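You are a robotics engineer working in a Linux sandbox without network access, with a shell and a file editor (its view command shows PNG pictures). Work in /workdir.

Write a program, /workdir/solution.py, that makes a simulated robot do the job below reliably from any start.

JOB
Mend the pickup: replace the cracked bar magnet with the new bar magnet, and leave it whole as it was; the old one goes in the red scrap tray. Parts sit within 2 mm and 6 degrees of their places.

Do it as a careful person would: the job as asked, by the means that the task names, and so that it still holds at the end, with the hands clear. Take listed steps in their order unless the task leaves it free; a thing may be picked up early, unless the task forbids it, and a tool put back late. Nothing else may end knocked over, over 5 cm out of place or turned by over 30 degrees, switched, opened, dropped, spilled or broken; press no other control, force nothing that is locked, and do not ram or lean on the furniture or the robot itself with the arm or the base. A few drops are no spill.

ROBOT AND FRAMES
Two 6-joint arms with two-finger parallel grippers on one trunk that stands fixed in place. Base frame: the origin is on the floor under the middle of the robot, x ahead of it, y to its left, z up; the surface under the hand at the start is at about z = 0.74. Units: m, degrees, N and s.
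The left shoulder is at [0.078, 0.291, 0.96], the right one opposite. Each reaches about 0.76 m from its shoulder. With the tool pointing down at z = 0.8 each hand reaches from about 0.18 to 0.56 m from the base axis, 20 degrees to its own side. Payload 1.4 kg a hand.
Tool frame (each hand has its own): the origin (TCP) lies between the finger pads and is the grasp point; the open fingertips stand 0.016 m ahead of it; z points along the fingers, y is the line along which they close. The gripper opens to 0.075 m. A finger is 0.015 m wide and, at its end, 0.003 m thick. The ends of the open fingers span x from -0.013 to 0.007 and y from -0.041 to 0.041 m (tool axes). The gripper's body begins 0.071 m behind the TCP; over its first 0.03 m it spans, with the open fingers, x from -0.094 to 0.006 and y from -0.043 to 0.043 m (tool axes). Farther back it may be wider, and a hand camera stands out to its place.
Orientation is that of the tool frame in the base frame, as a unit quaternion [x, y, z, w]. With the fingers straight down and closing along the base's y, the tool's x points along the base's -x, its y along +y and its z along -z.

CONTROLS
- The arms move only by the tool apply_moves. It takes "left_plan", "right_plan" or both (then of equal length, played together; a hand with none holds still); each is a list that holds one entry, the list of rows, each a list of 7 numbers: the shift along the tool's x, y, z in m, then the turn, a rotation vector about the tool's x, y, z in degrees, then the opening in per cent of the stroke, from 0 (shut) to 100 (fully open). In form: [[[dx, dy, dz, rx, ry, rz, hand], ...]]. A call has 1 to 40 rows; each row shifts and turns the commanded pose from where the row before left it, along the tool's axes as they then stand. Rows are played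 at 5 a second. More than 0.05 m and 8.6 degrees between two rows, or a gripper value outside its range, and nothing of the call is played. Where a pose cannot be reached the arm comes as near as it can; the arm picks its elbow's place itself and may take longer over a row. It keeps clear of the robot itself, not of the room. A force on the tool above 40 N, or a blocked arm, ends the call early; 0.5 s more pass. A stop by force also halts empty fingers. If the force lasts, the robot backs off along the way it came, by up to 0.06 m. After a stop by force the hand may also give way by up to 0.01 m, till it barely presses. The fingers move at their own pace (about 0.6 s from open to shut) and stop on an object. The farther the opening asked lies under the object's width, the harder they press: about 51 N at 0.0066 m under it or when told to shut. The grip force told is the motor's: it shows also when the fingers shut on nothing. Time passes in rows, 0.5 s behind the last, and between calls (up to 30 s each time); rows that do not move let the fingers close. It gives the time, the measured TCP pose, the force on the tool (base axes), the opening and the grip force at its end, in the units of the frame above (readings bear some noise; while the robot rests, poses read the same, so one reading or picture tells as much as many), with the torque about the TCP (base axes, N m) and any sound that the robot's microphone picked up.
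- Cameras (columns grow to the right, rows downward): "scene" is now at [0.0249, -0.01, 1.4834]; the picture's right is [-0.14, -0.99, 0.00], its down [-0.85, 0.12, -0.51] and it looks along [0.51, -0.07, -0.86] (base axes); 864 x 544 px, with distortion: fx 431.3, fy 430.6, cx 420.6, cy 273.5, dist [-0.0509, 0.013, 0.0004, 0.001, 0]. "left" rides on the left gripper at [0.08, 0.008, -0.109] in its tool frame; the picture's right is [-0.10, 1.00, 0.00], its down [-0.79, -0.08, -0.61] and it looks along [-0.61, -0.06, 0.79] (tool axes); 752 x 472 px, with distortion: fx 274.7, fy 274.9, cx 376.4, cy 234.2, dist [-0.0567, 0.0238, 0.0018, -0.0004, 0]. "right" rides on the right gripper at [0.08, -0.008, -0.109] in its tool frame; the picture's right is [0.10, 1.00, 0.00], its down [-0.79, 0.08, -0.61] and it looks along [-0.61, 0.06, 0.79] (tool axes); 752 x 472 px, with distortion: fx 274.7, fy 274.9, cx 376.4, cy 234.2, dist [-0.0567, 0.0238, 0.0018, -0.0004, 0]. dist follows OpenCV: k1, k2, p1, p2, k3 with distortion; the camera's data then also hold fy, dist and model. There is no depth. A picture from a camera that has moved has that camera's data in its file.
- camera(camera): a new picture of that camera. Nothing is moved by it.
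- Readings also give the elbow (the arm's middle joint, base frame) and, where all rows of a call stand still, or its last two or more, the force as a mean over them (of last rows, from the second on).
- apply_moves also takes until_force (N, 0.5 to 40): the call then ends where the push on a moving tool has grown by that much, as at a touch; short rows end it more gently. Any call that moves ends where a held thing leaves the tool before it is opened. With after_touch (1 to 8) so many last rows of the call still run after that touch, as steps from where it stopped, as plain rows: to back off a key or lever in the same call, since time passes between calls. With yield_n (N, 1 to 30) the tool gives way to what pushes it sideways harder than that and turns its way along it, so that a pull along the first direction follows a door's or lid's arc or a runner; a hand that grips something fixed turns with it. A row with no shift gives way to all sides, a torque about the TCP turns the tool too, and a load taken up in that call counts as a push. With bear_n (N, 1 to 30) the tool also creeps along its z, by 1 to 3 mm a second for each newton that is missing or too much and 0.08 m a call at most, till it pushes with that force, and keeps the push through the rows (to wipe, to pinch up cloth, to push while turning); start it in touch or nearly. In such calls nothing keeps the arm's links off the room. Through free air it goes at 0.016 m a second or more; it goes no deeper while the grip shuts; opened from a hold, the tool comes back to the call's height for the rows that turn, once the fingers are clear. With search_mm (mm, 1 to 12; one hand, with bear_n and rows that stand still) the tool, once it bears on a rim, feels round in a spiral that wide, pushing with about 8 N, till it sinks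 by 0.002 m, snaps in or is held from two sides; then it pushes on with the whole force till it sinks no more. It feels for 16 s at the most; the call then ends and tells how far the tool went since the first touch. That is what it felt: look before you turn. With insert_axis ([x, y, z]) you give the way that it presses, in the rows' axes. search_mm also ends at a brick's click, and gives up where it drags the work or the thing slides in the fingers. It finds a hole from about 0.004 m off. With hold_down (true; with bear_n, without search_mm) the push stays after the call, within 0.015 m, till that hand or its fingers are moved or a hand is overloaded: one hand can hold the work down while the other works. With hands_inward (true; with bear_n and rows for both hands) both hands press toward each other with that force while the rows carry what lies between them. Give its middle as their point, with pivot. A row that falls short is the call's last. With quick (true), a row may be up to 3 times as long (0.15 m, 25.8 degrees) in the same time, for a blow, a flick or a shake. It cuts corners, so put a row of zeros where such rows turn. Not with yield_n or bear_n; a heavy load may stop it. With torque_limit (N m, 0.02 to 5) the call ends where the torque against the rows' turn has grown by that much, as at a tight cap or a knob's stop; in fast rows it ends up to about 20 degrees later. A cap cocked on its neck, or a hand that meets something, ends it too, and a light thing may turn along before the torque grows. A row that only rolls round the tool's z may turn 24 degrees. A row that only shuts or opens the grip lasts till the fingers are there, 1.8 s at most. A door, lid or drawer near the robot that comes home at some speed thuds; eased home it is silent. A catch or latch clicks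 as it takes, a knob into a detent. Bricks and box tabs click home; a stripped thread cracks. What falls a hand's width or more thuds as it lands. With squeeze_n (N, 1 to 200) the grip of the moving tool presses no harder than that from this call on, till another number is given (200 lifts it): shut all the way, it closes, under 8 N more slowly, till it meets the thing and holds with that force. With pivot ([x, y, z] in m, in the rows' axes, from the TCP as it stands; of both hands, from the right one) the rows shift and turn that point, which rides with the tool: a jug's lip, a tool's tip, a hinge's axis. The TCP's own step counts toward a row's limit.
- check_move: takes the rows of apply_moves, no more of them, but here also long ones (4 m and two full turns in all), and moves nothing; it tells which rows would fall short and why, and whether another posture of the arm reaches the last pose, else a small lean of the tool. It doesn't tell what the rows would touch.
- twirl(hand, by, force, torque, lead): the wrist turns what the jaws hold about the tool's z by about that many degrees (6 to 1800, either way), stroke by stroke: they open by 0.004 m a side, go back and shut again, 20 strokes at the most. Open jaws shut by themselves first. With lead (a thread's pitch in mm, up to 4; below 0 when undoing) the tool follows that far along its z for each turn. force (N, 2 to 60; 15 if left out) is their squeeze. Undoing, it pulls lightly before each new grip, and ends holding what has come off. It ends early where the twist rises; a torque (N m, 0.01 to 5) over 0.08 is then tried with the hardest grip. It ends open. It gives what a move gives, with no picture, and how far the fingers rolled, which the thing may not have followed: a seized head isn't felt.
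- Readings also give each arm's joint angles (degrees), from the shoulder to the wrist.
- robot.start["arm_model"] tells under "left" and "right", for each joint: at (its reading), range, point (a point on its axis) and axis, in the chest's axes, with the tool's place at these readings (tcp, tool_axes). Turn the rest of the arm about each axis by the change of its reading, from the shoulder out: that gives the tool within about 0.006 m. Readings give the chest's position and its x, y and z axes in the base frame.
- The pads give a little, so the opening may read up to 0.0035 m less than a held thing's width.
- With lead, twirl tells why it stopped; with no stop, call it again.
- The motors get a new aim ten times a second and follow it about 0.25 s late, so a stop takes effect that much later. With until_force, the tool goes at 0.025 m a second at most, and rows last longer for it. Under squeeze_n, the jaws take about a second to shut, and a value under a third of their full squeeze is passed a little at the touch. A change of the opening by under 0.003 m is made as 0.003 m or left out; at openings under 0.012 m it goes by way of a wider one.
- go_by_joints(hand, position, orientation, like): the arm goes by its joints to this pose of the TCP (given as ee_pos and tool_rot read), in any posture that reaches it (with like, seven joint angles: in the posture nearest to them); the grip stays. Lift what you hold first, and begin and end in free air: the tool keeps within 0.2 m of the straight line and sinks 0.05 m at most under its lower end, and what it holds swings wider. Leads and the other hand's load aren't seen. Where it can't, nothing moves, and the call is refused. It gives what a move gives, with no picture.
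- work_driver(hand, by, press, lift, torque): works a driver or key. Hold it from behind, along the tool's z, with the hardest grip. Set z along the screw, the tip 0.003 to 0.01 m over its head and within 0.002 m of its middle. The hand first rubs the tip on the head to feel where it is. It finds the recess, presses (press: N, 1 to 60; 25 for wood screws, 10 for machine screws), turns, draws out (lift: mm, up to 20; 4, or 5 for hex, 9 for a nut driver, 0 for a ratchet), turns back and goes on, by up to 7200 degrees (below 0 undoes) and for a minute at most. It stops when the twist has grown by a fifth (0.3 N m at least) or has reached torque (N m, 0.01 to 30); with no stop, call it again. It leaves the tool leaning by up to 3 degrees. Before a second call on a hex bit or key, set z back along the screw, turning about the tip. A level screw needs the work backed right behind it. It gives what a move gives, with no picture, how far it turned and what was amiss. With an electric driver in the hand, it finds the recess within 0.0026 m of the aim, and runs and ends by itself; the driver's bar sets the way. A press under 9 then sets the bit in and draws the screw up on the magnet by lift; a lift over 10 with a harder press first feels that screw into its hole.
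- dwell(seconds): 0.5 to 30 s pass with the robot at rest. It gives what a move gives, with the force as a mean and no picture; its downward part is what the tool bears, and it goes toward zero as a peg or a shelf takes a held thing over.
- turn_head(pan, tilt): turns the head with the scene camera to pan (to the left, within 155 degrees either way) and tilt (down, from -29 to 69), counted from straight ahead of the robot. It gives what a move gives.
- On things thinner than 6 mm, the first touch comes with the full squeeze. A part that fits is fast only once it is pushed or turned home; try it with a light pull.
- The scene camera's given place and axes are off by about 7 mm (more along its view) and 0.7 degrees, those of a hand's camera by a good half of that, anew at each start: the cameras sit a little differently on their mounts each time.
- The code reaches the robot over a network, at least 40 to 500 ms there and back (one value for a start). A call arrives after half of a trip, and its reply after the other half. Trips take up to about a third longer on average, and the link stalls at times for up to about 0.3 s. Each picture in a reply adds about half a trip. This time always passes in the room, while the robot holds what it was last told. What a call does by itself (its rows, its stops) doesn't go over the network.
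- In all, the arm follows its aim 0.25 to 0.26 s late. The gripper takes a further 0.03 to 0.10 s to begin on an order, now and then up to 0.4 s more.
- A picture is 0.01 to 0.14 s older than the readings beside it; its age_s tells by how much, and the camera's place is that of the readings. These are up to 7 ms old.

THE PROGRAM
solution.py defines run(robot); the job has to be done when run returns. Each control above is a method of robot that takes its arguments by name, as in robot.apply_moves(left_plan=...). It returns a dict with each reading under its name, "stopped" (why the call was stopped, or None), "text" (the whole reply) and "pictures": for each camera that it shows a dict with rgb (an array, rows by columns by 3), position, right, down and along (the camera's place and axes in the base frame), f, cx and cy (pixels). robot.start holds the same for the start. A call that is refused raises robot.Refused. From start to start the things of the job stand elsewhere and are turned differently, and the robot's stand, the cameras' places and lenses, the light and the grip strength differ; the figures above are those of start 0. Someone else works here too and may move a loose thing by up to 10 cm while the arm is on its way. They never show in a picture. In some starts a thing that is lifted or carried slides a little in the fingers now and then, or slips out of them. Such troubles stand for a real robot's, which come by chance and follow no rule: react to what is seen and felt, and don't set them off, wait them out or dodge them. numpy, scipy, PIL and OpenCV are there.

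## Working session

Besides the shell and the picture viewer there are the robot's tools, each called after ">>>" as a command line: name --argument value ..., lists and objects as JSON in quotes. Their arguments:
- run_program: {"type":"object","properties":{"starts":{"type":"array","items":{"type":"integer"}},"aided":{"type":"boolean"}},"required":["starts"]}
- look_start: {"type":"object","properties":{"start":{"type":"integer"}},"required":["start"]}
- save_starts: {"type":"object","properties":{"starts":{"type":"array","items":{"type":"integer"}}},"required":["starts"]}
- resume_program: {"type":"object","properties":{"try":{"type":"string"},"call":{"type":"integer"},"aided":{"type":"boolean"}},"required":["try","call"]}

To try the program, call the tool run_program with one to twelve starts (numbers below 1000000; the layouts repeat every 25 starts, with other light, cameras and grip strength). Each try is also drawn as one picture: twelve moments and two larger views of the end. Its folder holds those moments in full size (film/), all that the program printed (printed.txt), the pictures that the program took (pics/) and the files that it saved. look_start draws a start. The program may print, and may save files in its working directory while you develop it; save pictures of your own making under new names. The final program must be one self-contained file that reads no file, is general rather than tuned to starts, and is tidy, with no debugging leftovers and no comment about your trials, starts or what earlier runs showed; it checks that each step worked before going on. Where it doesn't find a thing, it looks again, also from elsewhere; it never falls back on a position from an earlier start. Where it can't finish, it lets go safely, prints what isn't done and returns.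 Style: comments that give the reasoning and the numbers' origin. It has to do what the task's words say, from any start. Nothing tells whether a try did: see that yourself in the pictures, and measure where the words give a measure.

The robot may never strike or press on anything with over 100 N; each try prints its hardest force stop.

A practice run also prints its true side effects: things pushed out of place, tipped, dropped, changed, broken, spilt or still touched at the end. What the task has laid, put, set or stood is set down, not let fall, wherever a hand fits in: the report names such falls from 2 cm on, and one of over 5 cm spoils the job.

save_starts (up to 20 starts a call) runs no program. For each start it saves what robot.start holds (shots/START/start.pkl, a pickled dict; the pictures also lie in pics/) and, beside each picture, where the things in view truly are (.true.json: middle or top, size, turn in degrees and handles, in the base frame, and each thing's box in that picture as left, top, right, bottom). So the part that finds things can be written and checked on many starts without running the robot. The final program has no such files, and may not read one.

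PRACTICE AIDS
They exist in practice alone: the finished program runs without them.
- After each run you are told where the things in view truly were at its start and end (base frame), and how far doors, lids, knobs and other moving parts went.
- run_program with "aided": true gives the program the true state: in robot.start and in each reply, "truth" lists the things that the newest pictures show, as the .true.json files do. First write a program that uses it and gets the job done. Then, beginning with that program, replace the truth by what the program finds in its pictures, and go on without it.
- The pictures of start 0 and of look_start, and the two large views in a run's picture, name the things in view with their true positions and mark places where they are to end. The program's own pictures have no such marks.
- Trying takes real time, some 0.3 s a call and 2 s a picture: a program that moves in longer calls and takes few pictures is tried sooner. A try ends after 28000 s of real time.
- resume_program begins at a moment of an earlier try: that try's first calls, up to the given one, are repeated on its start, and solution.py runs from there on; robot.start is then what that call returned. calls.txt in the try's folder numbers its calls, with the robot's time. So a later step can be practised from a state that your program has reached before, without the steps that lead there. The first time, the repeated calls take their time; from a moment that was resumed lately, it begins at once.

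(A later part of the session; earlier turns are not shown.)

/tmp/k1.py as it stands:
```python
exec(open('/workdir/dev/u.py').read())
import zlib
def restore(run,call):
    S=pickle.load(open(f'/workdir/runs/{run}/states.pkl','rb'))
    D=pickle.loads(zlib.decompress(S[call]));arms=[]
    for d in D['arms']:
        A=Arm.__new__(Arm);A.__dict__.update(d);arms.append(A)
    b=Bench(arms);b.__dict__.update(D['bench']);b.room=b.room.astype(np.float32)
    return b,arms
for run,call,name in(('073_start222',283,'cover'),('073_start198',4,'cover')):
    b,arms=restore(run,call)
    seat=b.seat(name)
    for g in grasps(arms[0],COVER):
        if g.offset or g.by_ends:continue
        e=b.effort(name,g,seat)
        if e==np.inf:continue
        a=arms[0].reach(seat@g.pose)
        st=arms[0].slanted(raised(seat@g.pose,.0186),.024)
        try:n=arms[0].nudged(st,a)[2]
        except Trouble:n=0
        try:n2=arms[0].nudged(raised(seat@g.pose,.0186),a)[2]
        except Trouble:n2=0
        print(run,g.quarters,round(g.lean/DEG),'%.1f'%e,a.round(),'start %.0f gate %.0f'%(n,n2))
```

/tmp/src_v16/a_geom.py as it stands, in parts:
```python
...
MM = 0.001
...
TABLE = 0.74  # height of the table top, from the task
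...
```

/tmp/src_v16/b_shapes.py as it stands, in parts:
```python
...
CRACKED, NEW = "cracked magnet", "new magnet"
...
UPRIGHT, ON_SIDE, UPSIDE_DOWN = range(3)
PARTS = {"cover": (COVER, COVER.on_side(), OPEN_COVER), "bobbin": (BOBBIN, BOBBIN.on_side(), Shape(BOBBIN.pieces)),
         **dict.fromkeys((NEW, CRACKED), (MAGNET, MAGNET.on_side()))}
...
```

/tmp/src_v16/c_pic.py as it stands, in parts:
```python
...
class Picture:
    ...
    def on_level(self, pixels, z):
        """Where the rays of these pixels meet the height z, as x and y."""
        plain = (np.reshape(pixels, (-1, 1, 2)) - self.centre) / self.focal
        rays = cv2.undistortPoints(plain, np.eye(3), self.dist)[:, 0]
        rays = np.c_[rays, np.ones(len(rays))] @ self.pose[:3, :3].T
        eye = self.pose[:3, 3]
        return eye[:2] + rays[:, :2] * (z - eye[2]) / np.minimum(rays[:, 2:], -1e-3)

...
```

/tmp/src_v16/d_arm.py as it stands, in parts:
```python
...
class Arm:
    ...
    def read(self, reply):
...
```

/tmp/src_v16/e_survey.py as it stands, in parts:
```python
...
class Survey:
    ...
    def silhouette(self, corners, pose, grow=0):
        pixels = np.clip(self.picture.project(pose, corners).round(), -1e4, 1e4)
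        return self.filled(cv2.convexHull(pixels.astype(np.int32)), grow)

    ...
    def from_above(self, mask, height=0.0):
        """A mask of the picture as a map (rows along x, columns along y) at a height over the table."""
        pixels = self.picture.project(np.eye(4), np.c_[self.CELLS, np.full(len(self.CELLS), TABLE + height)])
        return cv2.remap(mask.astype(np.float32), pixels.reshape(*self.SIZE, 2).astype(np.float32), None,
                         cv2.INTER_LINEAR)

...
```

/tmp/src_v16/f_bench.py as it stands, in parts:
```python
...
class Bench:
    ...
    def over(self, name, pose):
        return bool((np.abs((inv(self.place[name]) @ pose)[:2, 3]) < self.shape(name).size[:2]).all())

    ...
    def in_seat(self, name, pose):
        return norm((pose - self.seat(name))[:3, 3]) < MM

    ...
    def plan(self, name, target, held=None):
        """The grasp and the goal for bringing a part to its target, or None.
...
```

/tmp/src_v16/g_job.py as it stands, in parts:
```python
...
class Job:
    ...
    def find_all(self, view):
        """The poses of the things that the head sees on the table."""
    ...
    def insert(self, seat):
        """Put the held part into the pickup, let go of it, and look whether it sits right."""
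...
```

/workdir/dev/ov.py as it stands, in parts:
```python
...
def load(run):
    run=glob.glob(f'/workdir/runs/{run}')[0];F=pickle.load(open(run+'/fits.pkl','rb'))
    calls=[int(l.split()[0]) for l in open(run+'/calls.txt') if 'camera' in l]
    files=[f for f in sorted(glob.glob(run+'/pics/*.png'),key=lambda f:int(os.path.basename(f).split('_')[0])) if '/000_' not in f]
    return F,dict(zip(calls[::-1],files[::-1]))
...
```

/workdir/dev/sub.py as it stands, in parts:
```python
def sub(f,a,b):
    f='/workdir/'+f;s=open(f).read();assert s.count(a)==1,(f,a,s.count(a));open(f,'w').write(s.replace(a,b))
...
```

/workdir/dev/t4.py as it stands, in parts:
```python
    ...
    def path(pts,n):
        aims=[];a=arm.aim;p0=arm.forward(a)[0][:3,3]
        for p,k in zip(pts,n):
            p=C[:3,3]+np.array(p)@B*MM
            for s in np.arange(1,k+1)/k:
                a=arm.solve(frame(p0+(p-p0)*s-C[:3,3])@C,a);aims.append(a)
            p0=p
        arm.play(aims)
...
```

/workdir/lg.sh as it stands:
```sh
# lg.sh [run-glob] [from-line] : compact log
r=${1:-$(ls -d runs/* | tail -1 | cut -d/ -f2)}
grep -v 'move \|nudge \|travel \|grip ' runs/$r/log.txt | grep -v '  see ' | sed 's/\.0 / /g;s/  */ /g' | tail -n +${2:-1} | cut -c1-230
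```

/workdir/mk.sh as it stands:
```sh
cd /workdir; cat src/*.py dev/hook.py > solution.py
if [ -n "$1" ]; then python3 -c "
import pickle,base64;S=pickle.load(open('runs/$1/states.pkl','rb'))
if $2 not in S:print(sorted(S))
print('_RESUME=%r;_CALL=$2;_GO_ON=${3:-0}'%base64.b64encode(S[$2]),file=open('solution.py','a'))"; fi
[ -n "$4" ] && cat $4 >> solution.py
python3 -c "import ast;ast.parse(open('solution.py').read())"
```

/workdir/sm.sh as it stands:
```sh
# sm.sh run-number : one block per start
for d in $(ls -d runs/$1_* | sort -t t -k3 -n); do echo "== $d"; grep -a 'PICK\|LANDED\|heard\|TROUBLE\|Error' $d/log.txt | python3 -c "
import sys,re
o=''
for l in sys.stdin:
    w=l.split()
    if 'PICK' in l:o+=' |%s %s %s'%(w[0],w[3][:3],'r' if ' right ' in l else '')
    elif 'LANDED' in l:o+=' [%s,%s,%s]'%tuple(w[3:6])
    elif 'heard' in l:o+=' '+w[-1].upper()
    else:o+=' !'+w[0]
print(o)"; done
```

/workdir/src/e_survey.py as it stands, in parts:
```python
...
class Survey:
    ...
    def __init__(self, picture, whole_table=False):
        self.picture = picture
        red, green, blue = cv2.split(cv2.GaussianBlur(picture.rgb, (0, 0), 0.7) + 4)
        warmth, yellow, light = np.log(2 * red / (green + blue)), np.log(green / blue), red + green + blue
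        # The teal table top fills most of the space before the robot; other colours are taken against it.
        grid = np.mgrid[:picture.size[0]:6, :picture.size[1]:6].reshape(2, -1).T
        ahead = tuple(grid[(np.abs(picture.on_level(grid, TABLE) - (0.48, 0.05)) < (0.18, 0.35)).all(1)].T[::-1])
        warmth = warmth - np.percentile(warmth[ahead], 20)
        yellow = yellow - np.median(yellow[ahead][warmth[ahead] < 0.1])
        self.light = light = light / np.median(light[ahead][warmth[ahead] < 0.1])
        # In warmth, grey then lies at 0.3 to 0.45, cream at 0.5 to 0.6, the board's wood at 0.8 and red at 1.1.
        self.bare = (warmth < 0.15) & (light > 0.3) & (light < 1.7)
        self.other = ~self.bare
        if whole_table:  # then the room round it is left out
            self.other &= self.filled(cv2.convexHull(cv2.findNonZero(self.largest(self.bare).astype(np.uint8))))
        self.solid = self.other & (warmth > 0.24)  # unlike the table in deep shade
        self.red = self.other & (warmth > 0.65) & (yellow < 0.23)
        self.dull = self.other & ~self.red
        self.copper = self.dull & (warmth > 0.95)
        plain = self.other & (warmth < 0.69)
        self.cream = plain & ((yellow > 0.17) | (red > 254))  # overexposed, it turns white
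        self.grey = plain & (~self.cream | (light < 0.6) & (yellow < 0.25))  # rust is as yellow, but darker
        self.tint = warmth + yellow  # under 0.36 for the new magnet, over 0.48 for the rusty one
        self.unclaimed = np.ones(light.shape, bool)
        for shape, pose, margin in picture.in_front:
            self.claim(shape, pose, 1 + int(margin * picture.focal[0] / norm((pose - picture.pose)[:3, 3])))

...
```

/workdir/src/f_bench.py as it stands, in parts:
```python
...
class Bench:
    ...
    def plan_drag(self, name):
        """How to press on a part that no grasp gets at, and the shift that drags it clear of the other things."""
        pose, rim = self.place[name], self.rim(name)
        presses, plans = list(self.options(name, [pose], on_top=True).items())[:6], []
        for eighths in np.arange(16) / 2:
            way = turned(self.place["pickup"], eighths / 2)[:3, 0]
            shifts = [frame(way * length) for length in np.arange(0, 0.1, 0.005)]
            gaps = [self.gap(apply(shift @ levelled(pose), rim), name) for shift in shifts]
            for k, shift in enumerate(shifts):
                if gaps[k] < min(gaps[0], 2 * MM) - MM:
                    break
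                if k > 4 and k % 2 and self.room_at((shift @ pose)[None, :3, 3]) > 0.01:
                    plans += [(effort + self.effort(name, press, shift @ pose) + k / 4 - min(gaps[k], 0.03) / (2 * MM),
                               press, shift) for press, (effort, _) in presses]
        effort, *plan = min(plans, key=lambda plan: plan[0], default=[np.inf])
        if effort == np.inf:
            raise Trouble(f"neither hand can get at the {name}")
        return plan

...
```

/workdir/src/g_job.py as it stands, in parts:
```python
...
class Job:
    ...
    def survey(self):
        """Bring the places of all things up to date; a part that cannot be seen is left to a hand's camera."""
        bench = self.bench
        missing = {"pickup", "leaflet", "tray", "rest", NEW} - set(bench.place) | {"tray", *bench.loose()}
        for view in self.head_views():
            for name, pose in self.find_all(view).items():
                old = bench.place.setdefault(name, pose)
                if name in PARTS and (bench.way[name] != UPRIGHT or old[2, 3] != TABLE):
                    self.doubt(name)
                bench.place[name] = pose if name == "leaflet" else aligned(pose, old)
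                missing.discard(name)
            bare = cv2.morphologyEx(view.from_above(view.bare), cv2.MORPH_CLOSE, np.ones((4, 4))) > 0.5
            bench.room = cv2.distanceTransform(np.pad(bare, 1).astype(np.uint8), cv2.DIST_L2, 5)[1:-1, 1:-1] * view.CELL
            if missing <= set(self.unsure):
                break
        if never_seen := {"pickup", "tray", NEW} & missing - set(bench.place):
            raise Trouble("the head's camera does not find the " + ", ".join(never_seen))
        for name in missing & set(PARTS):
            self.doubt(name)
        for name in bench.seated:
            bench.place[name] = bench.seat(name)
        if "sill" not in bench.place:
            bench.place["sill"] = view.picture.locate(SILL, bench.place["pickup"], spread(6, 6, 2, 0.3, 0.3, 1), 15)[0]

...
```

```bash
cd /workdir && python3 - <<'E'
import sys;sys.path.insert(0,'dev')
from sub import *
sub(G,'''            for name, pose in self.find_all(view).items():
                old''','''            bare = view.bare.copy()
            for name, pose in self.find_all(view).items():
                if name in PARTS:  # it will not stay there, so it is left off the map of the table
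                    bare |= view.silhouette(PARTS[name][UPRIGHT].corners, pose, 3)
                old''')
sub(G,'''view.from_above(view.bare), cv2.MORPH_CLOSE''','''view.from_above(bare), cv2.MORPH_CLOSE''')
sub(E,'''        ahead = tuple(grid[(np.abs(picture.on_level(grid, TABLE) - (0.48, 0.05)) < (0.18, 0.35)).all(1)].T[::-1])
''','''        outward = (np.abs(picture.on_level(grid, TABLE) - (0.48, 0.05)) / (0.18, 0.35)).max(1)
        ahead = tuple(grid[outward < max(1, np.percentile(outward, 3))].T[::-1])
''')
sub(F,'''                    plans += [(effort + self.effort(name, press, shift @ pose) + k / 4 - min(gaps[k], 0.03) / (2 * MM),
                               press, shift) for press, (effort, _) in presses]
''','''                    # A short drag is best, one that ends well clear of other things, and one toward the middle.
                    cost = k / 4 - min(gaps[k], 0.03) / (2 * MM) + abs((shift @ pose)[1, 3]) / 0.05
                    plans += [(effort + self.effort(name, press, shift @ pose) + cost, press, shift)
                              for press, (effort, _) in presses]
''')
E
awk 'length>120' src/*.py; sed -n '/def on_level/,/^$/p' src/c_pic.py; sh mk.sh; cat dev/u.py | head -30; ls runs | grep -c . ; ls shots | wc -l
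```

```text
    def on_level(self, pixels, z):
        """Where the rays of these pixels meet the height z, as x and y."""
        plain = (np.reshape(pixels, (-1, 1, 2)) - self.centre) / self.focal
        rays = cv2.undistortPoints(plain, np.eye(3), self.dist)[:, 0]
        rays = np.c_[rays, np.ones(len(rays))] @ self.pose[:3, :3].T
        eye = self.pose[:3, 3]
        return eye[:2] + rays[:, :2] * (z - eye[2]) / np.minimum(rays[:, 2:], -1e-3)

import sys,glob,json,pickle,time,os
import numpy as np,cv2
np.set_printoptions(precision=2,suppress=True,linewidth=220,formatter={'float':lambda x:'%6.2f'%x})
for f in sorted(glob.glob('/workdir/src/*.py')): exec(compile(open(f).read(),f,'exec'))
def loadpic(f):
    d=json.load(open(f[:-4]+'.json'));d['rgb']=cv2.imread(f)[:,:,::-1].copy();return d
def draw(pic,items,crop=(215,0,535,280),z=3,txt=''):
    im=cv2.resize(np.clip(pic.rgb[crop[1]:crop[3],crop[0]:crop[2]],0,255).astype(np.uint8),None,fx=z,fy=z,interpolation=cv2.INTER_CUBIC)
    for k,(B,M) in enumerate(items):
        for u in (pic.project(M,pic.visible_edges(B,M)[0])-crop[:2]+.5)*z-.5:
            if np.abs(u).max()<1e4: cv2.circle(im,(int(u[0]*16),int(u[1]*16)),13,[(255,0,255),(0,255,0),(0,0,255),(255,255,0)][k%4],-1,cv2.LINE_AA,4)
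    cv2.putText(im,txt,(4,14),0,.5,(255,255,255),1)
    return im
def sheet(ims,cols,f='/workdir/pics/m1.png'):
    h=max(m.shape[0] for m in ims);w=max(m.shape[1] for m in ims);W=np.zeros((h*((len(ims)+cols-1)//cols),w*cols,3),np.uint8)
    for i,m in enumerate(ims):W[i//cols*h:i//cols*h+m.shape[0],i%cols*w:i%cols*w+m.shape[1]]=m
    cv2.imwrite(f,W[:,:,::-1])
def mmdeg(M): return twist(M)/spread(1,1,1,1,1,1)
S10=[1,2,7,8,11,13,17,19,21,22,23,24]
def toolpose(e):
    M=np.eye(4);M[:3,:3]=e[5];M[:3,3]=e[4];return M
def calibrate(D,keys,groups,reaches,lam=.1,verbose=True):
    """groups: list of dict(pose, expected, doubt, views=[(pic, make(D)->Shape, cachekey)])"""
    x0=np.array([D[k] for k in keys],float);x=x0.copy();nx=len(x);lam=np.array([lam.get(k,.1) if isinstance(lam,dict) else lam for k in keys])
    for r in reaches:
        D={**D,**dict(zip(keys,x))};cache={};H=np.zeros((nx+6*len(groups),)*2);g=np.zeros(len(H));E=[]
        for j,G in enumerate(groups):
            M=G['pose'];s=slice(nx+6*j,nx+6*j+6)
            for p,mk,ck in G['views']:
                if ck not in cache:
300
40
```

```bash
cd /workdir && cat > dev/plansim.py <<'E'
exec(open('/tmp/k1.py').read().split("for run,call")[0])
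import re
runs={}
for d in sorted(glob.glob('/workdir/runs/07[0-4]_*')+glob.glob('/workdir/runs/06[169]_*')):
    if os.path.exists(d+'/states.pkl'):runs[int(d.split('start')[1])%25]=os.path.basename(d)
part=int(sys.argv[1])
for L in sorted(runs)[part::2]:
    S=pickle.load(open(f'/workdir/runs/{runs[L]}/states.pkl','rb'))
    b,arms=restore(runs[L],min(S))
    b.failures=Counter();out=[];tot=0
    for name,target in ('cover','table'),('bobbin','table'),(CRACKED,'tray'),(NEW,'pickup'),('bobbin','pickup'),('cover','pickup'):
        for hop in range(3):
            p=b.plan(name,target)
            if p is None:out.append(name[:3]+' NONE');break
            g,goal=p;e=b.effort(name,g,b.place[name]),b.effort(name,g,goal);tot+=sum(e)
            d=(goal-b.place['pickup'])[:2,3]*1000
            if name in b.seated:b.seated.remove(name)
            b.place[name]=goal
            done=target=='table' or b.in_seat(name,goal) or b.over('tray',goal)
            out.append('%s%s %.0f/%.0f'%(name[:3],g.arm.hand[0].upper(),*e)+('' if target!='table' and done else '@%d,%d'%tuple(d)))
            if b.in_seat(name,goal):b.seated.append(name)
            if name==CRACKED and done:del b.place[name]
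            if done:break
    print(L,'%.0f |'%tot,' '.join(out),flush=True)
E
(python3 dev/plansim.py 0 > /tmp/p0.txt & python3 dev/plansim.py 1 > /tmp/p1.txt; wait); sort -n /tmp/p0.txt /tmp/p1.txt
```

```text
0 20 | covL 1/1@-107,197 bobL 1/1@-107,77 craR 5/5 newL 1/1 bobL 1/1 covL 1/1
1 22 | covL 1/1@-85,190 bobL 1/1@-105,70 craL 1/1@-115,-259 craR 3/4 newL 4/1 bobL 1/1 covL 1/1
2 19 | covL 1/1@-108,193 bobL 1/1@-28,153 craL 1/1@-118,-96 craR 3/4 newL 1/1 bobL 1/1 covL 1/1
3 28 | covL 2/1@-97,206 bobL 2/1@-97,66 craL 2/3@-107,-233 craR 2/3 newL 1/2 bobL 1/2 covL 1/2
4 22 | covL 1/1@-104,186 bobL 1/1@-104,66 craL 1/1@-124,-223 craR 3/7 newL 1/1 bobL 1/1 covL 1/1
5 19 | covL 1/1@-90,177 bobL 1/1@-90,57 craL 1/1@-100,-62 craR 3/4 newL 1/1 bobL 1/1 covL 1/1
6 19 | covL 1/1@-97,173 bobL 1/1@-97,-46 craL 1/1@-127,-246 craR 3/4 newL 1/1 bobL 1/1 covL 1/1
7 23 | covL 1/1@-102,198 bobL 1/1@-102,78 craR 3/6 newL 4/3 bobL 1/1 covL 1/1
8 30 | covL 2/1@-103,204 bobL 2/1@-103,64 craR 5/9 newL 4/1 bobL 1/2 covL 1/2
9 26 | covL 1/1@-105,182 bobL 1/1@-105,62 craL 1/1@-115,-107 craR 2/3 newR 5/3@-115,-77 newL 1/1 bobL 1/1 covL 1/1
10 34 | covL 3/2@-108,174 bobL 3/2@-108,54 craL 2/2@-128,-215 craR 3/4 newL 1/3 bobL 2/3 covL 2/3
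11 23 | covL 1/2@-77,185 bobL 1/1@-97,65 craL 1/1@-127,-264 craR 3/7 newL 1/1 bobL 1/1 covL 2/1
12 28 | covL 1/1@-105,204 bobL 1/1@-105,64 craL 1/1@-95,-75 craR 3/8 newL 4/2 bobL 1/1 covL 1/1
13 20 | covL 1/1@-94,191 bobL 1/1@-14,151 craL 1/1@-104,-98 craR 3/5 newL 1/1 bobL 1/1 covL 1/1
14 23 | covL 1/1@-95,181 bobL 1/1@-95,61 craL 1/1@-105,-238 craR 3/8 newL 1/1 bobL 1/1 covL 1/1
15 22 | covL 1/1@-109,192 bobL 1/1@-109,72 craL 1/1@-129,-127 craR 3/7 newL 1/1 bobL 1/1 covL 1/1
16 22 | covL 1/1@-105,187 bobL 1/1@-85,67 craL 3/8 newL 1/1 bobL 1/1 covL 1/1
17 38 | covL 1/1@-90,183 bobL 1/1@-90,63 craL 1/1@-110,-256 craR 2/3 newR 11/9@-110,-76 newL 1/1 bobL 1/1 covL 1/1
18 31 | covL 1/1@-107,190 bobL 1/1@-107,70 craL 1/1@-117,-99 craR 3/7 newR 7/2@-117,-69 newL 1/1 bobL 1/1 covL 1/1
19 20 | covL 2/1@-106,204 bobL 2/1@-106,64 craR 3/4 newL 1/1 bobL 1/2 covL 1/2
20 19 | covL 1/1@-97,192 bobL 1/1@-97,72 craL 1/1@-127,-117 craR 3/4 newL 1/1 bobL 1/1 covL 1/1
21 23 | covL 1/1@-100,208 bobL 1/1@-100,88 craL 1/1@-120,-101 craR 2/3 newL 1/1 bobL 1/1 covL 1/1
22 55 | covL 4/3@-108,208 bobL 4/3@-108,68 craL 4/3@-118,-91 craR 1/2 newR 7/6@-118,-91 newL 3/4 bobL 3/4 covL 3/4
23 21 | covL 2/1@-92,198 bobL 2/1@-92,78 craL 2/1@-102,-61 craR 1/1 newL 2/2 bobL 1/2 covL 1/2
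24 33 | covL 2/1@-126,130 bobL 2/1@-126,-9 craL 1/2@3,-189 craR 6/9 newL 1/2 bobL 1/2 covL 1/2
```

```bash
cd /workdir && sh mk.sh; rm -rf /tmp/src_v16; cp -r src /tmp/src_v16
```

```text
(no output)
```

>>> run_program --starts '[301,302,304,306,309,310,313,317,318,322,323,324]'

```text
start 301: the program ran to its end; ended at 509 s after 246 calls; force stops 0; side effects: none; picture: runs/078_start301/film.png
truly, at the start (base frame, m): new bar magnet middle [0.523, 0.129, 0.743], turned 166.0 degrees; wound bobbin middle [0.545, 0.23, 0.782], turned -90.0 degrees; pickup cover middle [0.545, 0.23, 0.779], turned -90.0 degrees; red scrap tray top [0.555, -0.06, 0.744], turned -90.0 degrees; magnet rest middle [0.475, 0.06, 0.744], turned -90.0 degrees; red scrap tray middle [0.555, -0.06, 0.752], turned -90.0 degrees
truly, at the end (base frame, m): wound bobbin middle [0.545, 0.23, 0.782], turned -90.0 degrees; pickup cover middle [0.545, 0.23, 0.779], turned -91.0 degrees; cracked bar magnet middle [0.556, -0.058, 0.747], turned 0.0 degrees; red scrap tray top [0.555, -0.06, 0.744], turned -90.0 degrees; magnet rest middle [0.475, 0.06, 0.744], turned -90.0 degrees
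56 the left arm stopped: stopped   held thing left the
Done: the new magnet is in the pickup, and the cracked one is in the scrap tray.

start 302: the program ran to its end; ended at 495 s after 266 calls; force stops 0; side effects: none; picture: runs/078_start302/film.png
truly, at the start (base frame, m): new bar magnet middle [0.452, 0.205, 0.743], turned -75.0 degrees; wound bobbin middle [0.545, 0.13, 0.782], turned -90.0 degrees; pickup cover middle [0.545, 0.13, 0.779], turned -90.0 degrees; red scrap tray top [0.555, -0.16, 0.744], turned -90.0 degrees; magnet rest middle [0.475, -0.04, 0.744], turned -90.0 degrees; red scrap tray middle [0.555, -0.16, 0.752], turned -90.0 degrees
truly, at the end (base frame, m): wound bobbin middle [0.545, 0.13, 0.782], turned -90.0 degrees; pickup cover middle [0.545, 0.13, 0.779], turned -90.0 degrees; cracked bar magnet middle [0.557, -0.157, 0.747], turned 1.0 degrees; red scrap tray top [0.555, -0.16, 0.744], turned -90.0 degrees
130 the left hand does not see the 
Done: the new magnet is in the pickup, and the cracked one is in the scrap tray.

start 304: the program ran to its end; ended at 501 s after 263 calls; force stops 0; side effects: none; picture: runs/078_start304/film.png
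truly, at the start (base frame, m): new bar magnet middle [0.449, 0.122, 0.743], turned 120.0 degrees; wound bobbin middle [0.545, 0.18, 0.782], turned -90.0 degrees; pickup cover middle [0.545, 0.18, 0.779], turned -90.0 degrees; red scrap tray top [0.555, -0.11, 0.744], turned -90.0 degrees; magnet rest middle [0.475, 0.01, 0.744], turned -90.0 degrees; red scrap tray middle [0.555, -0.11, 0.752], turned -90.0 degrees; pickup leaflet middle [0.739, 0.333, 0.873], turned -92.0 degrees
truly, at the end (base frame, m): wound bobbin middle [0.545, 0.18, 0.782], turned -90.0 degrees; pickup cover middle [0.545, 0.18, 0.779], turned -90.0 degrees; cracked bar magnet middle [0.559, -0.106, 0.747], turned -179.0 degrees; red scrap tray top [0.555, -0.11, 0.744], turned -90.0 degrees
Done: the new magnet is in the pickup, and the cracked one is in the scrap tray.

start 306: the program ran to its end; ended at 479 s after 237 calls; force stops 0; side effects: none; picture: runs/078_start306/film.png
truly, at the start (base frame, m): new bar magnet middle [0.35, 0.196, 0.743], turned 58.0 degrees; wound bobbin middle [0.495, 0.18, 0.782], turned -90.0 degrees; pickup cover middle [0.495, 0.18, 0.779], turned -90.0 degrees; red scrap tray top [0.505, -0.11, 0.744], turned -90.0 degrees; magnet rest middle [0.425, 0.01, 0.744], turned -90.0 degrees; red scrap tray middle [0.505, -0.11, 0.752], turned -90.0 degrees; pickup leaflet middle [0.66, 0.283, 0.873], turned -94.0 degrees
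truly, at the end (base frame, m): wound bobbin middle [0.495, 0.18, 0.782], turned -90.0 degrees; pickup cover middle [0.495, 0.18, 0.779], turned -90.0 degrees; cracked bar magnet middle [0.509, -0.109, 0.747], turned 0.0 degrees; red scrap tray top [0.506, -0.11, 0.744], turned -90.0 degrees; red scrap tray middle [0.506, -0.11, 0.752], turned -90.0 degrees
Done: the new magnet is in the pickup, and the cracked one is in the scrap tray.

start 309: the program ran to its end; ended at 630 s after 318 calls; force stops 0; side effects: none; picture: runs/078_start309/film.png
truly, at the start (base frame, m): new bar magnet middle [0.54, 0.029, 0.743], turned 33.0 degrees; wound bobbin middle [0.495, 0.13, 0.782], turned -90.0 degrees; pickup cover middle [0.495, 0.13, 0.779], turned -90.0 degrees; red scrap tray top [0.505, -0.16, 0.744], turned -90.0 degrees; magnet rest middle [0.425, -0.04, 0.744], turned -90.0 degrees; red scrap tray middle [0.505, -0.16, 0.752], turned -90.0 degrees; pickup leaflet middle [0.684, 0.294, 0.873], turned -92.0 degrees
truly, at the end (base frame, m): wound bobbin middle [0.495, 0.13, 0.782], turned -90.0 degrees; pickup cover middle [0.495, 0.13, 0.779], turned -90.0 degrees; cracked bar magnet middle [0.509, -0.158, 0.747], turned 1.0 degrees; red scrap tray top [0.505, -0.16, 0.744], turned -90.0 degrees; red scrap tray middle [0.505, -0.16, 0.752], turned -90.0 degrees
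205 the left arm stopped: stopped   held thing left the
229 the left arm stopped: stopped   held thing left the
Done: the new magnet is in the pickup, and the cracked one is in the scrap tray.

start 310: the program ran to its end; ended at 614 s after 308 calls; force stops 0; side effects: none; picture: runs/078_start310/film.png
truly, at the start (base frame, m): new bar magnet middle [0.453, 0.052, 0.743], turned -169.0 degrees; wound bobbin middle [0.545, 0.13, 0.782], turned -90.0 degrees; pickup cover middle [0.545, 0.13, 0.779], turned -90.0 degrees; red scrap tray top [0.555, -0.16, 0.744], turned -90.0 degrees; magnet rest middle [0.475, -0.04, 0.744], turned -90.0 degrees; red scrap tray middle [0.555, -0.16, 0.752], turned -90.0 degrees
truly, at the end (base frame, m): wound bobbin middle [0.545, 0.13, 0.782], turned -90.0 degrees; pickup cover middle [0.545, 0.13, 0.779], turned -90.0 degrees; cracked bar magnet middle [0.56, -0.158, 0.747], turned 0.0 degrees; red scrap tray top [0.555, -0.16, 0.744], turned -90.0 degrees
Done: the new magnet is in the pickup, and the cracked one is in the scrap tray.

start 313: the program ran to its end; ended at 511 s after 249 calls; force stops 0; side effects: none; picture: runs/078_start313/film.png
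truly, at the start (base frame, m): new bar magnet middle [0.458, 0.241, 0.743], turned -157.0 degrees; wound bobbin middle [0.545, 0.18, 0.782], turned -90.0 degrees; pickup cover middle [0.545, 0.18, 0.779], turned -90.0 degrees; red scrap tray top [0.555, -0.11, 0.744], turned -90.0 degrees; magnet rest middle [0.475, 0.01, 0.744], turned -90.0 degrees; red scrap tray middle [0.555, -0.11, 0.752], turned -90.0 degrees; pickup leaflet middle [0.716, 0.339, 0.873], turned -87.0 degrees
truly, at the end (base frame, m): wound bobbin middle [0.546, 0.18, 0.782], turned -90.0 degrees; pickup cover middle [0.545, 0.18, 0.779], turned -90.0 degrees; cracked bar magnet middle [0.555, -0.105, 0.747], turned 0.0 degrees; red scrap tray top [0.556, -0.106, 0.744], turned -90.0 degrees
Done: the new magnet is in the pickup, and the cracked one is in the scrap tray.

start 317: the program ran to its end; ended at 714 s after 309 calls; force stops 0; side effects: none; picture: runs/078_start317/film.png
truly, at the start (base frame, m): new bar magnet middle [0.569, 0.017, 0.743], turned 85.0 degrees; wound bobbin middle [0.495, 0.18, 0.782], turned -90.0 degrees; pickup cover middle [0.495, 0.18, 0.779], turned -90.0 degrees; red scrap tray top [0.505, -0.11, 0.744], turned -90.0 degrees; magnet rest middle [0.425, 0.01, 0.744], turned -90.0 degrees; red scrap tray middle [0.505, -0.11, 0.752], turned -90.0 degrees; pickup leaflet middle [0.673, 0.283, 0.873], turned -90.0 degrees
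truly, at the end (base frame, m): wound bobbin middle [0.495, 0.18, 0.782], turned -90.0 degrees; pickup cover middle [0.495, 0.18, 0.779], turned -90.0 degrees; cracked bar magnet middle [0.509, -0.106, 0.747], turned -179.0 degrees; red scrap tray top [0.505, -0.11, 0.744], turned -90.0 degrees
93 the right hand does not see th  was
Done: the new magnet is in the pickup, and the cracked one is in the scrap tray.

start 318: the program ran to its end; ended at 498 s after 272 calls; force stops 0; side effects: none; picture: runs/078_start318/film.png
truly, at the start (base frame, m): new bar magnet middle [0.503, 0.016, 0.743], turned -116.0 degrees; wound bobbin middle [0.495, 0.13, 0.782], turned -90.0 degrees; pickup cover middle [0.495, 0.13, 0.779], turned -90.0 degrees; red scrap tray top [0.505, -0.16, 0.744], turned -90.0 degrees; magnet rest middle [0.425, -0.04, 0.744], turned -90.0 degrees; red scrap tray middle [0.505, -0.16, 0.752], turned -90.0 degrees; pickup leaflet middle [0.69, 0.246, 0.873], turned -90.0 degrees
truly, at the end (base frame, m): wound bobbin middle [0.495, 0.13, 0.782], turned -90.0 degrees; pickup cover middle [0.495, 0.13, 0.779], turned -90.0 degrees; cracked bar magnet middle [0.508, -0.159, 0.747], turned 0.0 degrees; red scrap tray top [0.505, -0.16, 0.744], turned -90.0 degrees; red scrap tray middle [0.505, -0.16, 0.752], turned -90.0 degrees
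Done: the new magnet is in the pickup, and the cracked one is in the scrap tray.

start 322: the program ran to its end; ended at 707 s after 315 calls; force stops 0; side effects: none; picture: runs/078_start322/film.png
truly, at the start (base frame, m): new bar magnet middle [0.555, -0.051, 0.743], turned -109.0 degrees; wound bobbin middle [0.545, 0.08, 0.782], turned -90.0 degrees; pickup cover middle [0.545, 0.08, 0.779], turned -90.0 degrees; red scrap tray top [0.486, -0.184, 0.744], turned -10.0 degrees; red scrap tray middle [0.486, -0.184, 0.752], turned -10.0 degrees; magnet rest middle [0.475, -0.09, 0.744], turned -90.0 degrees; pickup leaflet middle [0.698, 0.224, 0.873], turned -91.0 degrees
truly, at the end (base frame, m): wound bobbin middle [0.545, 0.08, 0.782], turned -90.0 degrees; pickup cover middle [0.545, 0.08, 0.779], turned -89.0 degrees; cracked bar magnet middle [0.486, -0.185, 0.747], turned -10.0 degrees; red scrap tray top [0.486, -0.184, 0.744], turned -10.0 degrees; red scrap tray middle [0.486, -0.184, 0.752], turned -10.0 degrees; magnet rest middle [0.475, -0.09, 0.744], turned -90.0 degrees
Done: the new magnet is in the pickup, and the cracked one is in the scrap tray.

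start 323: the program ran to its end; ended at 541 s after 283 calls; force stops 0; side effects: none; picture: runs/078_start323/film.png
truly, at the start (base frame, m): new bar magnet middle [0.511, -0.033, 0.743], turned 159.0 degrees; wound bobbin middle [0.545, 0.08, 0.782], turned -90.0 degrees; pickup cover middle [0.545, 0.08, 0.779], turned -90.0 degrees; red scrap tray top [0.48, -0.187, 0.744], turned 176.0 degrees; red scrap tray middle [0.48, -0.187, 0.752], turned 176.0 degrees; magnet rest middle [0.475, -0.09, 0.744], turned -90.0 degrees
truly, at the end (base frame, m): wound bobbin middle [0.545, 0.08, 0.782], turned -90.0 degrees; pickup cover middle [0.545, 0.08, 0.779], turned -89.0 degrees; cracked bar magnet middle [0.479, -0.186, 0.747], turned -4.0 degrees; red scrap tray top [0.48, -0.187, 0.744], turned 176.0 degrees; red scrap tray middle [0.48, -0.187, 0.752], turned 176.0 degrees; magnet rest middle [0.475, -0.09, 0.744], turned -90.0 degrees
167 the left hand does not see the 
Done: the new magnet is in the pickup, and the cracked one is in the scrap tray.

start 324: the program ran to its end; ended at 550 s after 241 calls; force stops 0; side effects: none; picture: runs/078_start324/film.png
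truly, at the start (base frame, m): new bar magnet middle [0.381, 0.037, 0.743], turned -127.0 degrees; wound bobbin middle [0.435, 0.124, 0.782], turned -45.0 degrees; pickup cover middle [0.435, 0.124, 0.779], turned -45.0 degrees; red scrap tray top [0.647, -0.074, 0.744], turned -45.0 degrees; pickup leaflet middle [0.417, 0.378, 0.873], turned -43.0 degrees; magnet rest middle [0.506, -0.046, 0.744], turned -45.0 degrees; red scrap tray middle [0.647, -0.074, 0.752], turned -45.0 degrees
truly, at the end (base frame, m): wound bobbin middle [0.435, 0.124, 0.782], turned -45.0 degrees; pickup cover middle [0.435, 0.124, 0.779], turned -45.0 degrees; cracked bar magnet middle [0.652, -0.073, 0.747], turned 46.0 degrees; red scrap tray top [0.647, -0.074, 0.744], turned -45.0 degrees; pickup leaflet middle [0.417, 0.378, 0.873], turned -43.0 degrees
Done: the new magnet is in the pickup, and the cracked one is in the scrap tray.
```

```bash
cd /workdir && sh sm.sh 078; for s in 301 309 317; do echo == $s; sh lg.sh 078_start$s | grep -a -A5 TROUBLE | grep -v 'steer\|in seat\|SURVEY' | cut -c1-200; done; cat runs/078_start301/printed.txt | tail -5; ls runs/078_start301
```

```text
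== runs/078_start301
 |4 cov  POP |34 bob  !56 |65 cra  |90 cra r |122 new  [0.1,-0.3,0.3] |157 bob  [-0.8,-0.3,0.0] |199 cov  [0.1,0.2,1.4] SNAP
== runs/078_start302
 |4 cov  POP |38 bob  |68 cra  |92 cra r |126 new  !130 |135 new  [-0.5,0.3,-0.1] |175 bob  [0.3,0.6,0.1] |213 cov  [0.3,0.5,0.4] SNAP
== runs/078_start304
 |4 cov  POP |33 bob  |64 cra  |90 cra r |128 new  [0.5,0.5,0.0] |163 bob  [0.3,0.2,1.3] |199 cov  [-0.3,0.6,1.0] SNAP
== runs/078_start306
 |4 cov  POP |34 bob  |61 cra  |88 cra r |121 new  [0.2,0.5,-0.3] |156 bob  [0.0,0.4,0.3] |190 cov  [0.2,0.0,0.7] SNAP
== runs/078_start309
 |4 cov  POP |36 bob  |65 cra  |91 cra r |122 new r |149 new  [0.5,0.4,-0.1] |187 bob  !205 |214 bob  !229 |238 bob  [0.5,0.3,0.3] |274 cov  [-0.5,0.4,1.0] SNAP
== runs/078_start310
 |4 cov  POP |40 bob  |77 cra  |107 cra r |137 new  [-0.5,-0.6,-0.1] |173 bob  [-0.4,0.4,0.4] |209 cov  [0.6,1.8,1.1] [-0.6,1.6,17.1] [1.6,0.0,0.5] SNAP
== runs/078_start313
 |4 cov  POP |35 bob  |62 cra  |88 cra r |118 new  [-0.1,-0.4,0.2] |154 bob  [0.8,0.6,0.6] |196 cov  [0.1,0.1,1.1] SNAP
== runs/078_start317
 |4 cov  POP |35 bob  |63 cra  |88 cra r !93 |98 cra r |125 cra r |157 new r |189 new  [0.0,0.5,-0.3] |223 bob  [-0.1,0.7,0.2] |261 cov  [0.0,0.0,0.8] SNAP
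== runs/078_start318
 |4 cov  POP |36 bob  |64 cra  |90 cra r |121 new r |151 new  [0.5,0.7,-0.4] |189 bob  [-0.0,0.5,0.0] |225 cov  [0.3,0.1,0.9] SNAP
== runs/078_start322
 |4 cov  POP |45 bob  |78 cra  |111 cra r |146 new r |175 new  [-0.3,0.2,-0.1] |216 bob  [0.6,0.6,0.3] |261 cov  [-0.1,0.0,1.3] SNAP
== runs/078_start323
 |4 cov  POP |37 bob  |70 cra  |95 cra r |129 new  [-0.2,-0.2,0.3] |162 bob  !167 |172 bob  [0.7,0.6,-0.1] |230 cov  [-0.4,0.3,0.8] SNAP
== runs/078_start324
 |4 cov  POP |35 bob  |62 cra  |88 cra r |122 new  [-0.2,-0.4,-0.3] |158 bob  [-0.2,-0.6,-0.0] |192 cov  [0.2,0.0,1.4] SNAP
== 301
 56 116 TROUBLE the left arm stopped: stopped in row 7 (left hand): the held thing left the tool; the commanded pose is now the measured one
 62 129 ODD 
 62 129 INSPECT bobbin 430.1 299 740 0 0 -89.0
 65 142 MADE OUT bobbin merit 0.88 way 0 429.6 298.9 740 0 0 -89.2 
== 309
205 392 TROUBLE the left arm stopped: stopped in row 6 (left hand): the held thing left the tool; the commanded pose is now the measured one
211 405 ODD 
211 405 INSPECT bobbin 381.6 195.7 740 -0 -0 -97.2
214 417 MADE OUT bobbin merit 0.89 way 0 377.1 205.4 740 -0 -0 -97 
--
229 450 TROUBLE the left arm stopped: stopped in row 7 (left hand): the held thing left the tool; the commanded pose is now the measured one
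235 463 ODD 
235 463 INSPECT bobbin 390 194.1 740 -0 -0 -99.7
238 475 MADE OUT bobbin merit 0.85 way 0 389 193.5 740 -0 -0 -99.3 
== 317
 93 225 TROUBLE the right hand does not see the cracked magnet where it was
 98 238 ODD 
 98 238 TRANSFER cracked magnet -> tray
 98 238 PICK cracked magnet right lean 10 ends False off 0 way 0 at 379.9 -117.4 740 0 0 -0.9
56 the left arm stopped: stopped   held thing left the
Done: the new magnet is in the pickup, and the cracked one is in the scrap tray.
calls.txt
film
film.png
fits.pkl
log.txt
pics
printed.txt
solution.py
states.pkl
truth.pkl
```

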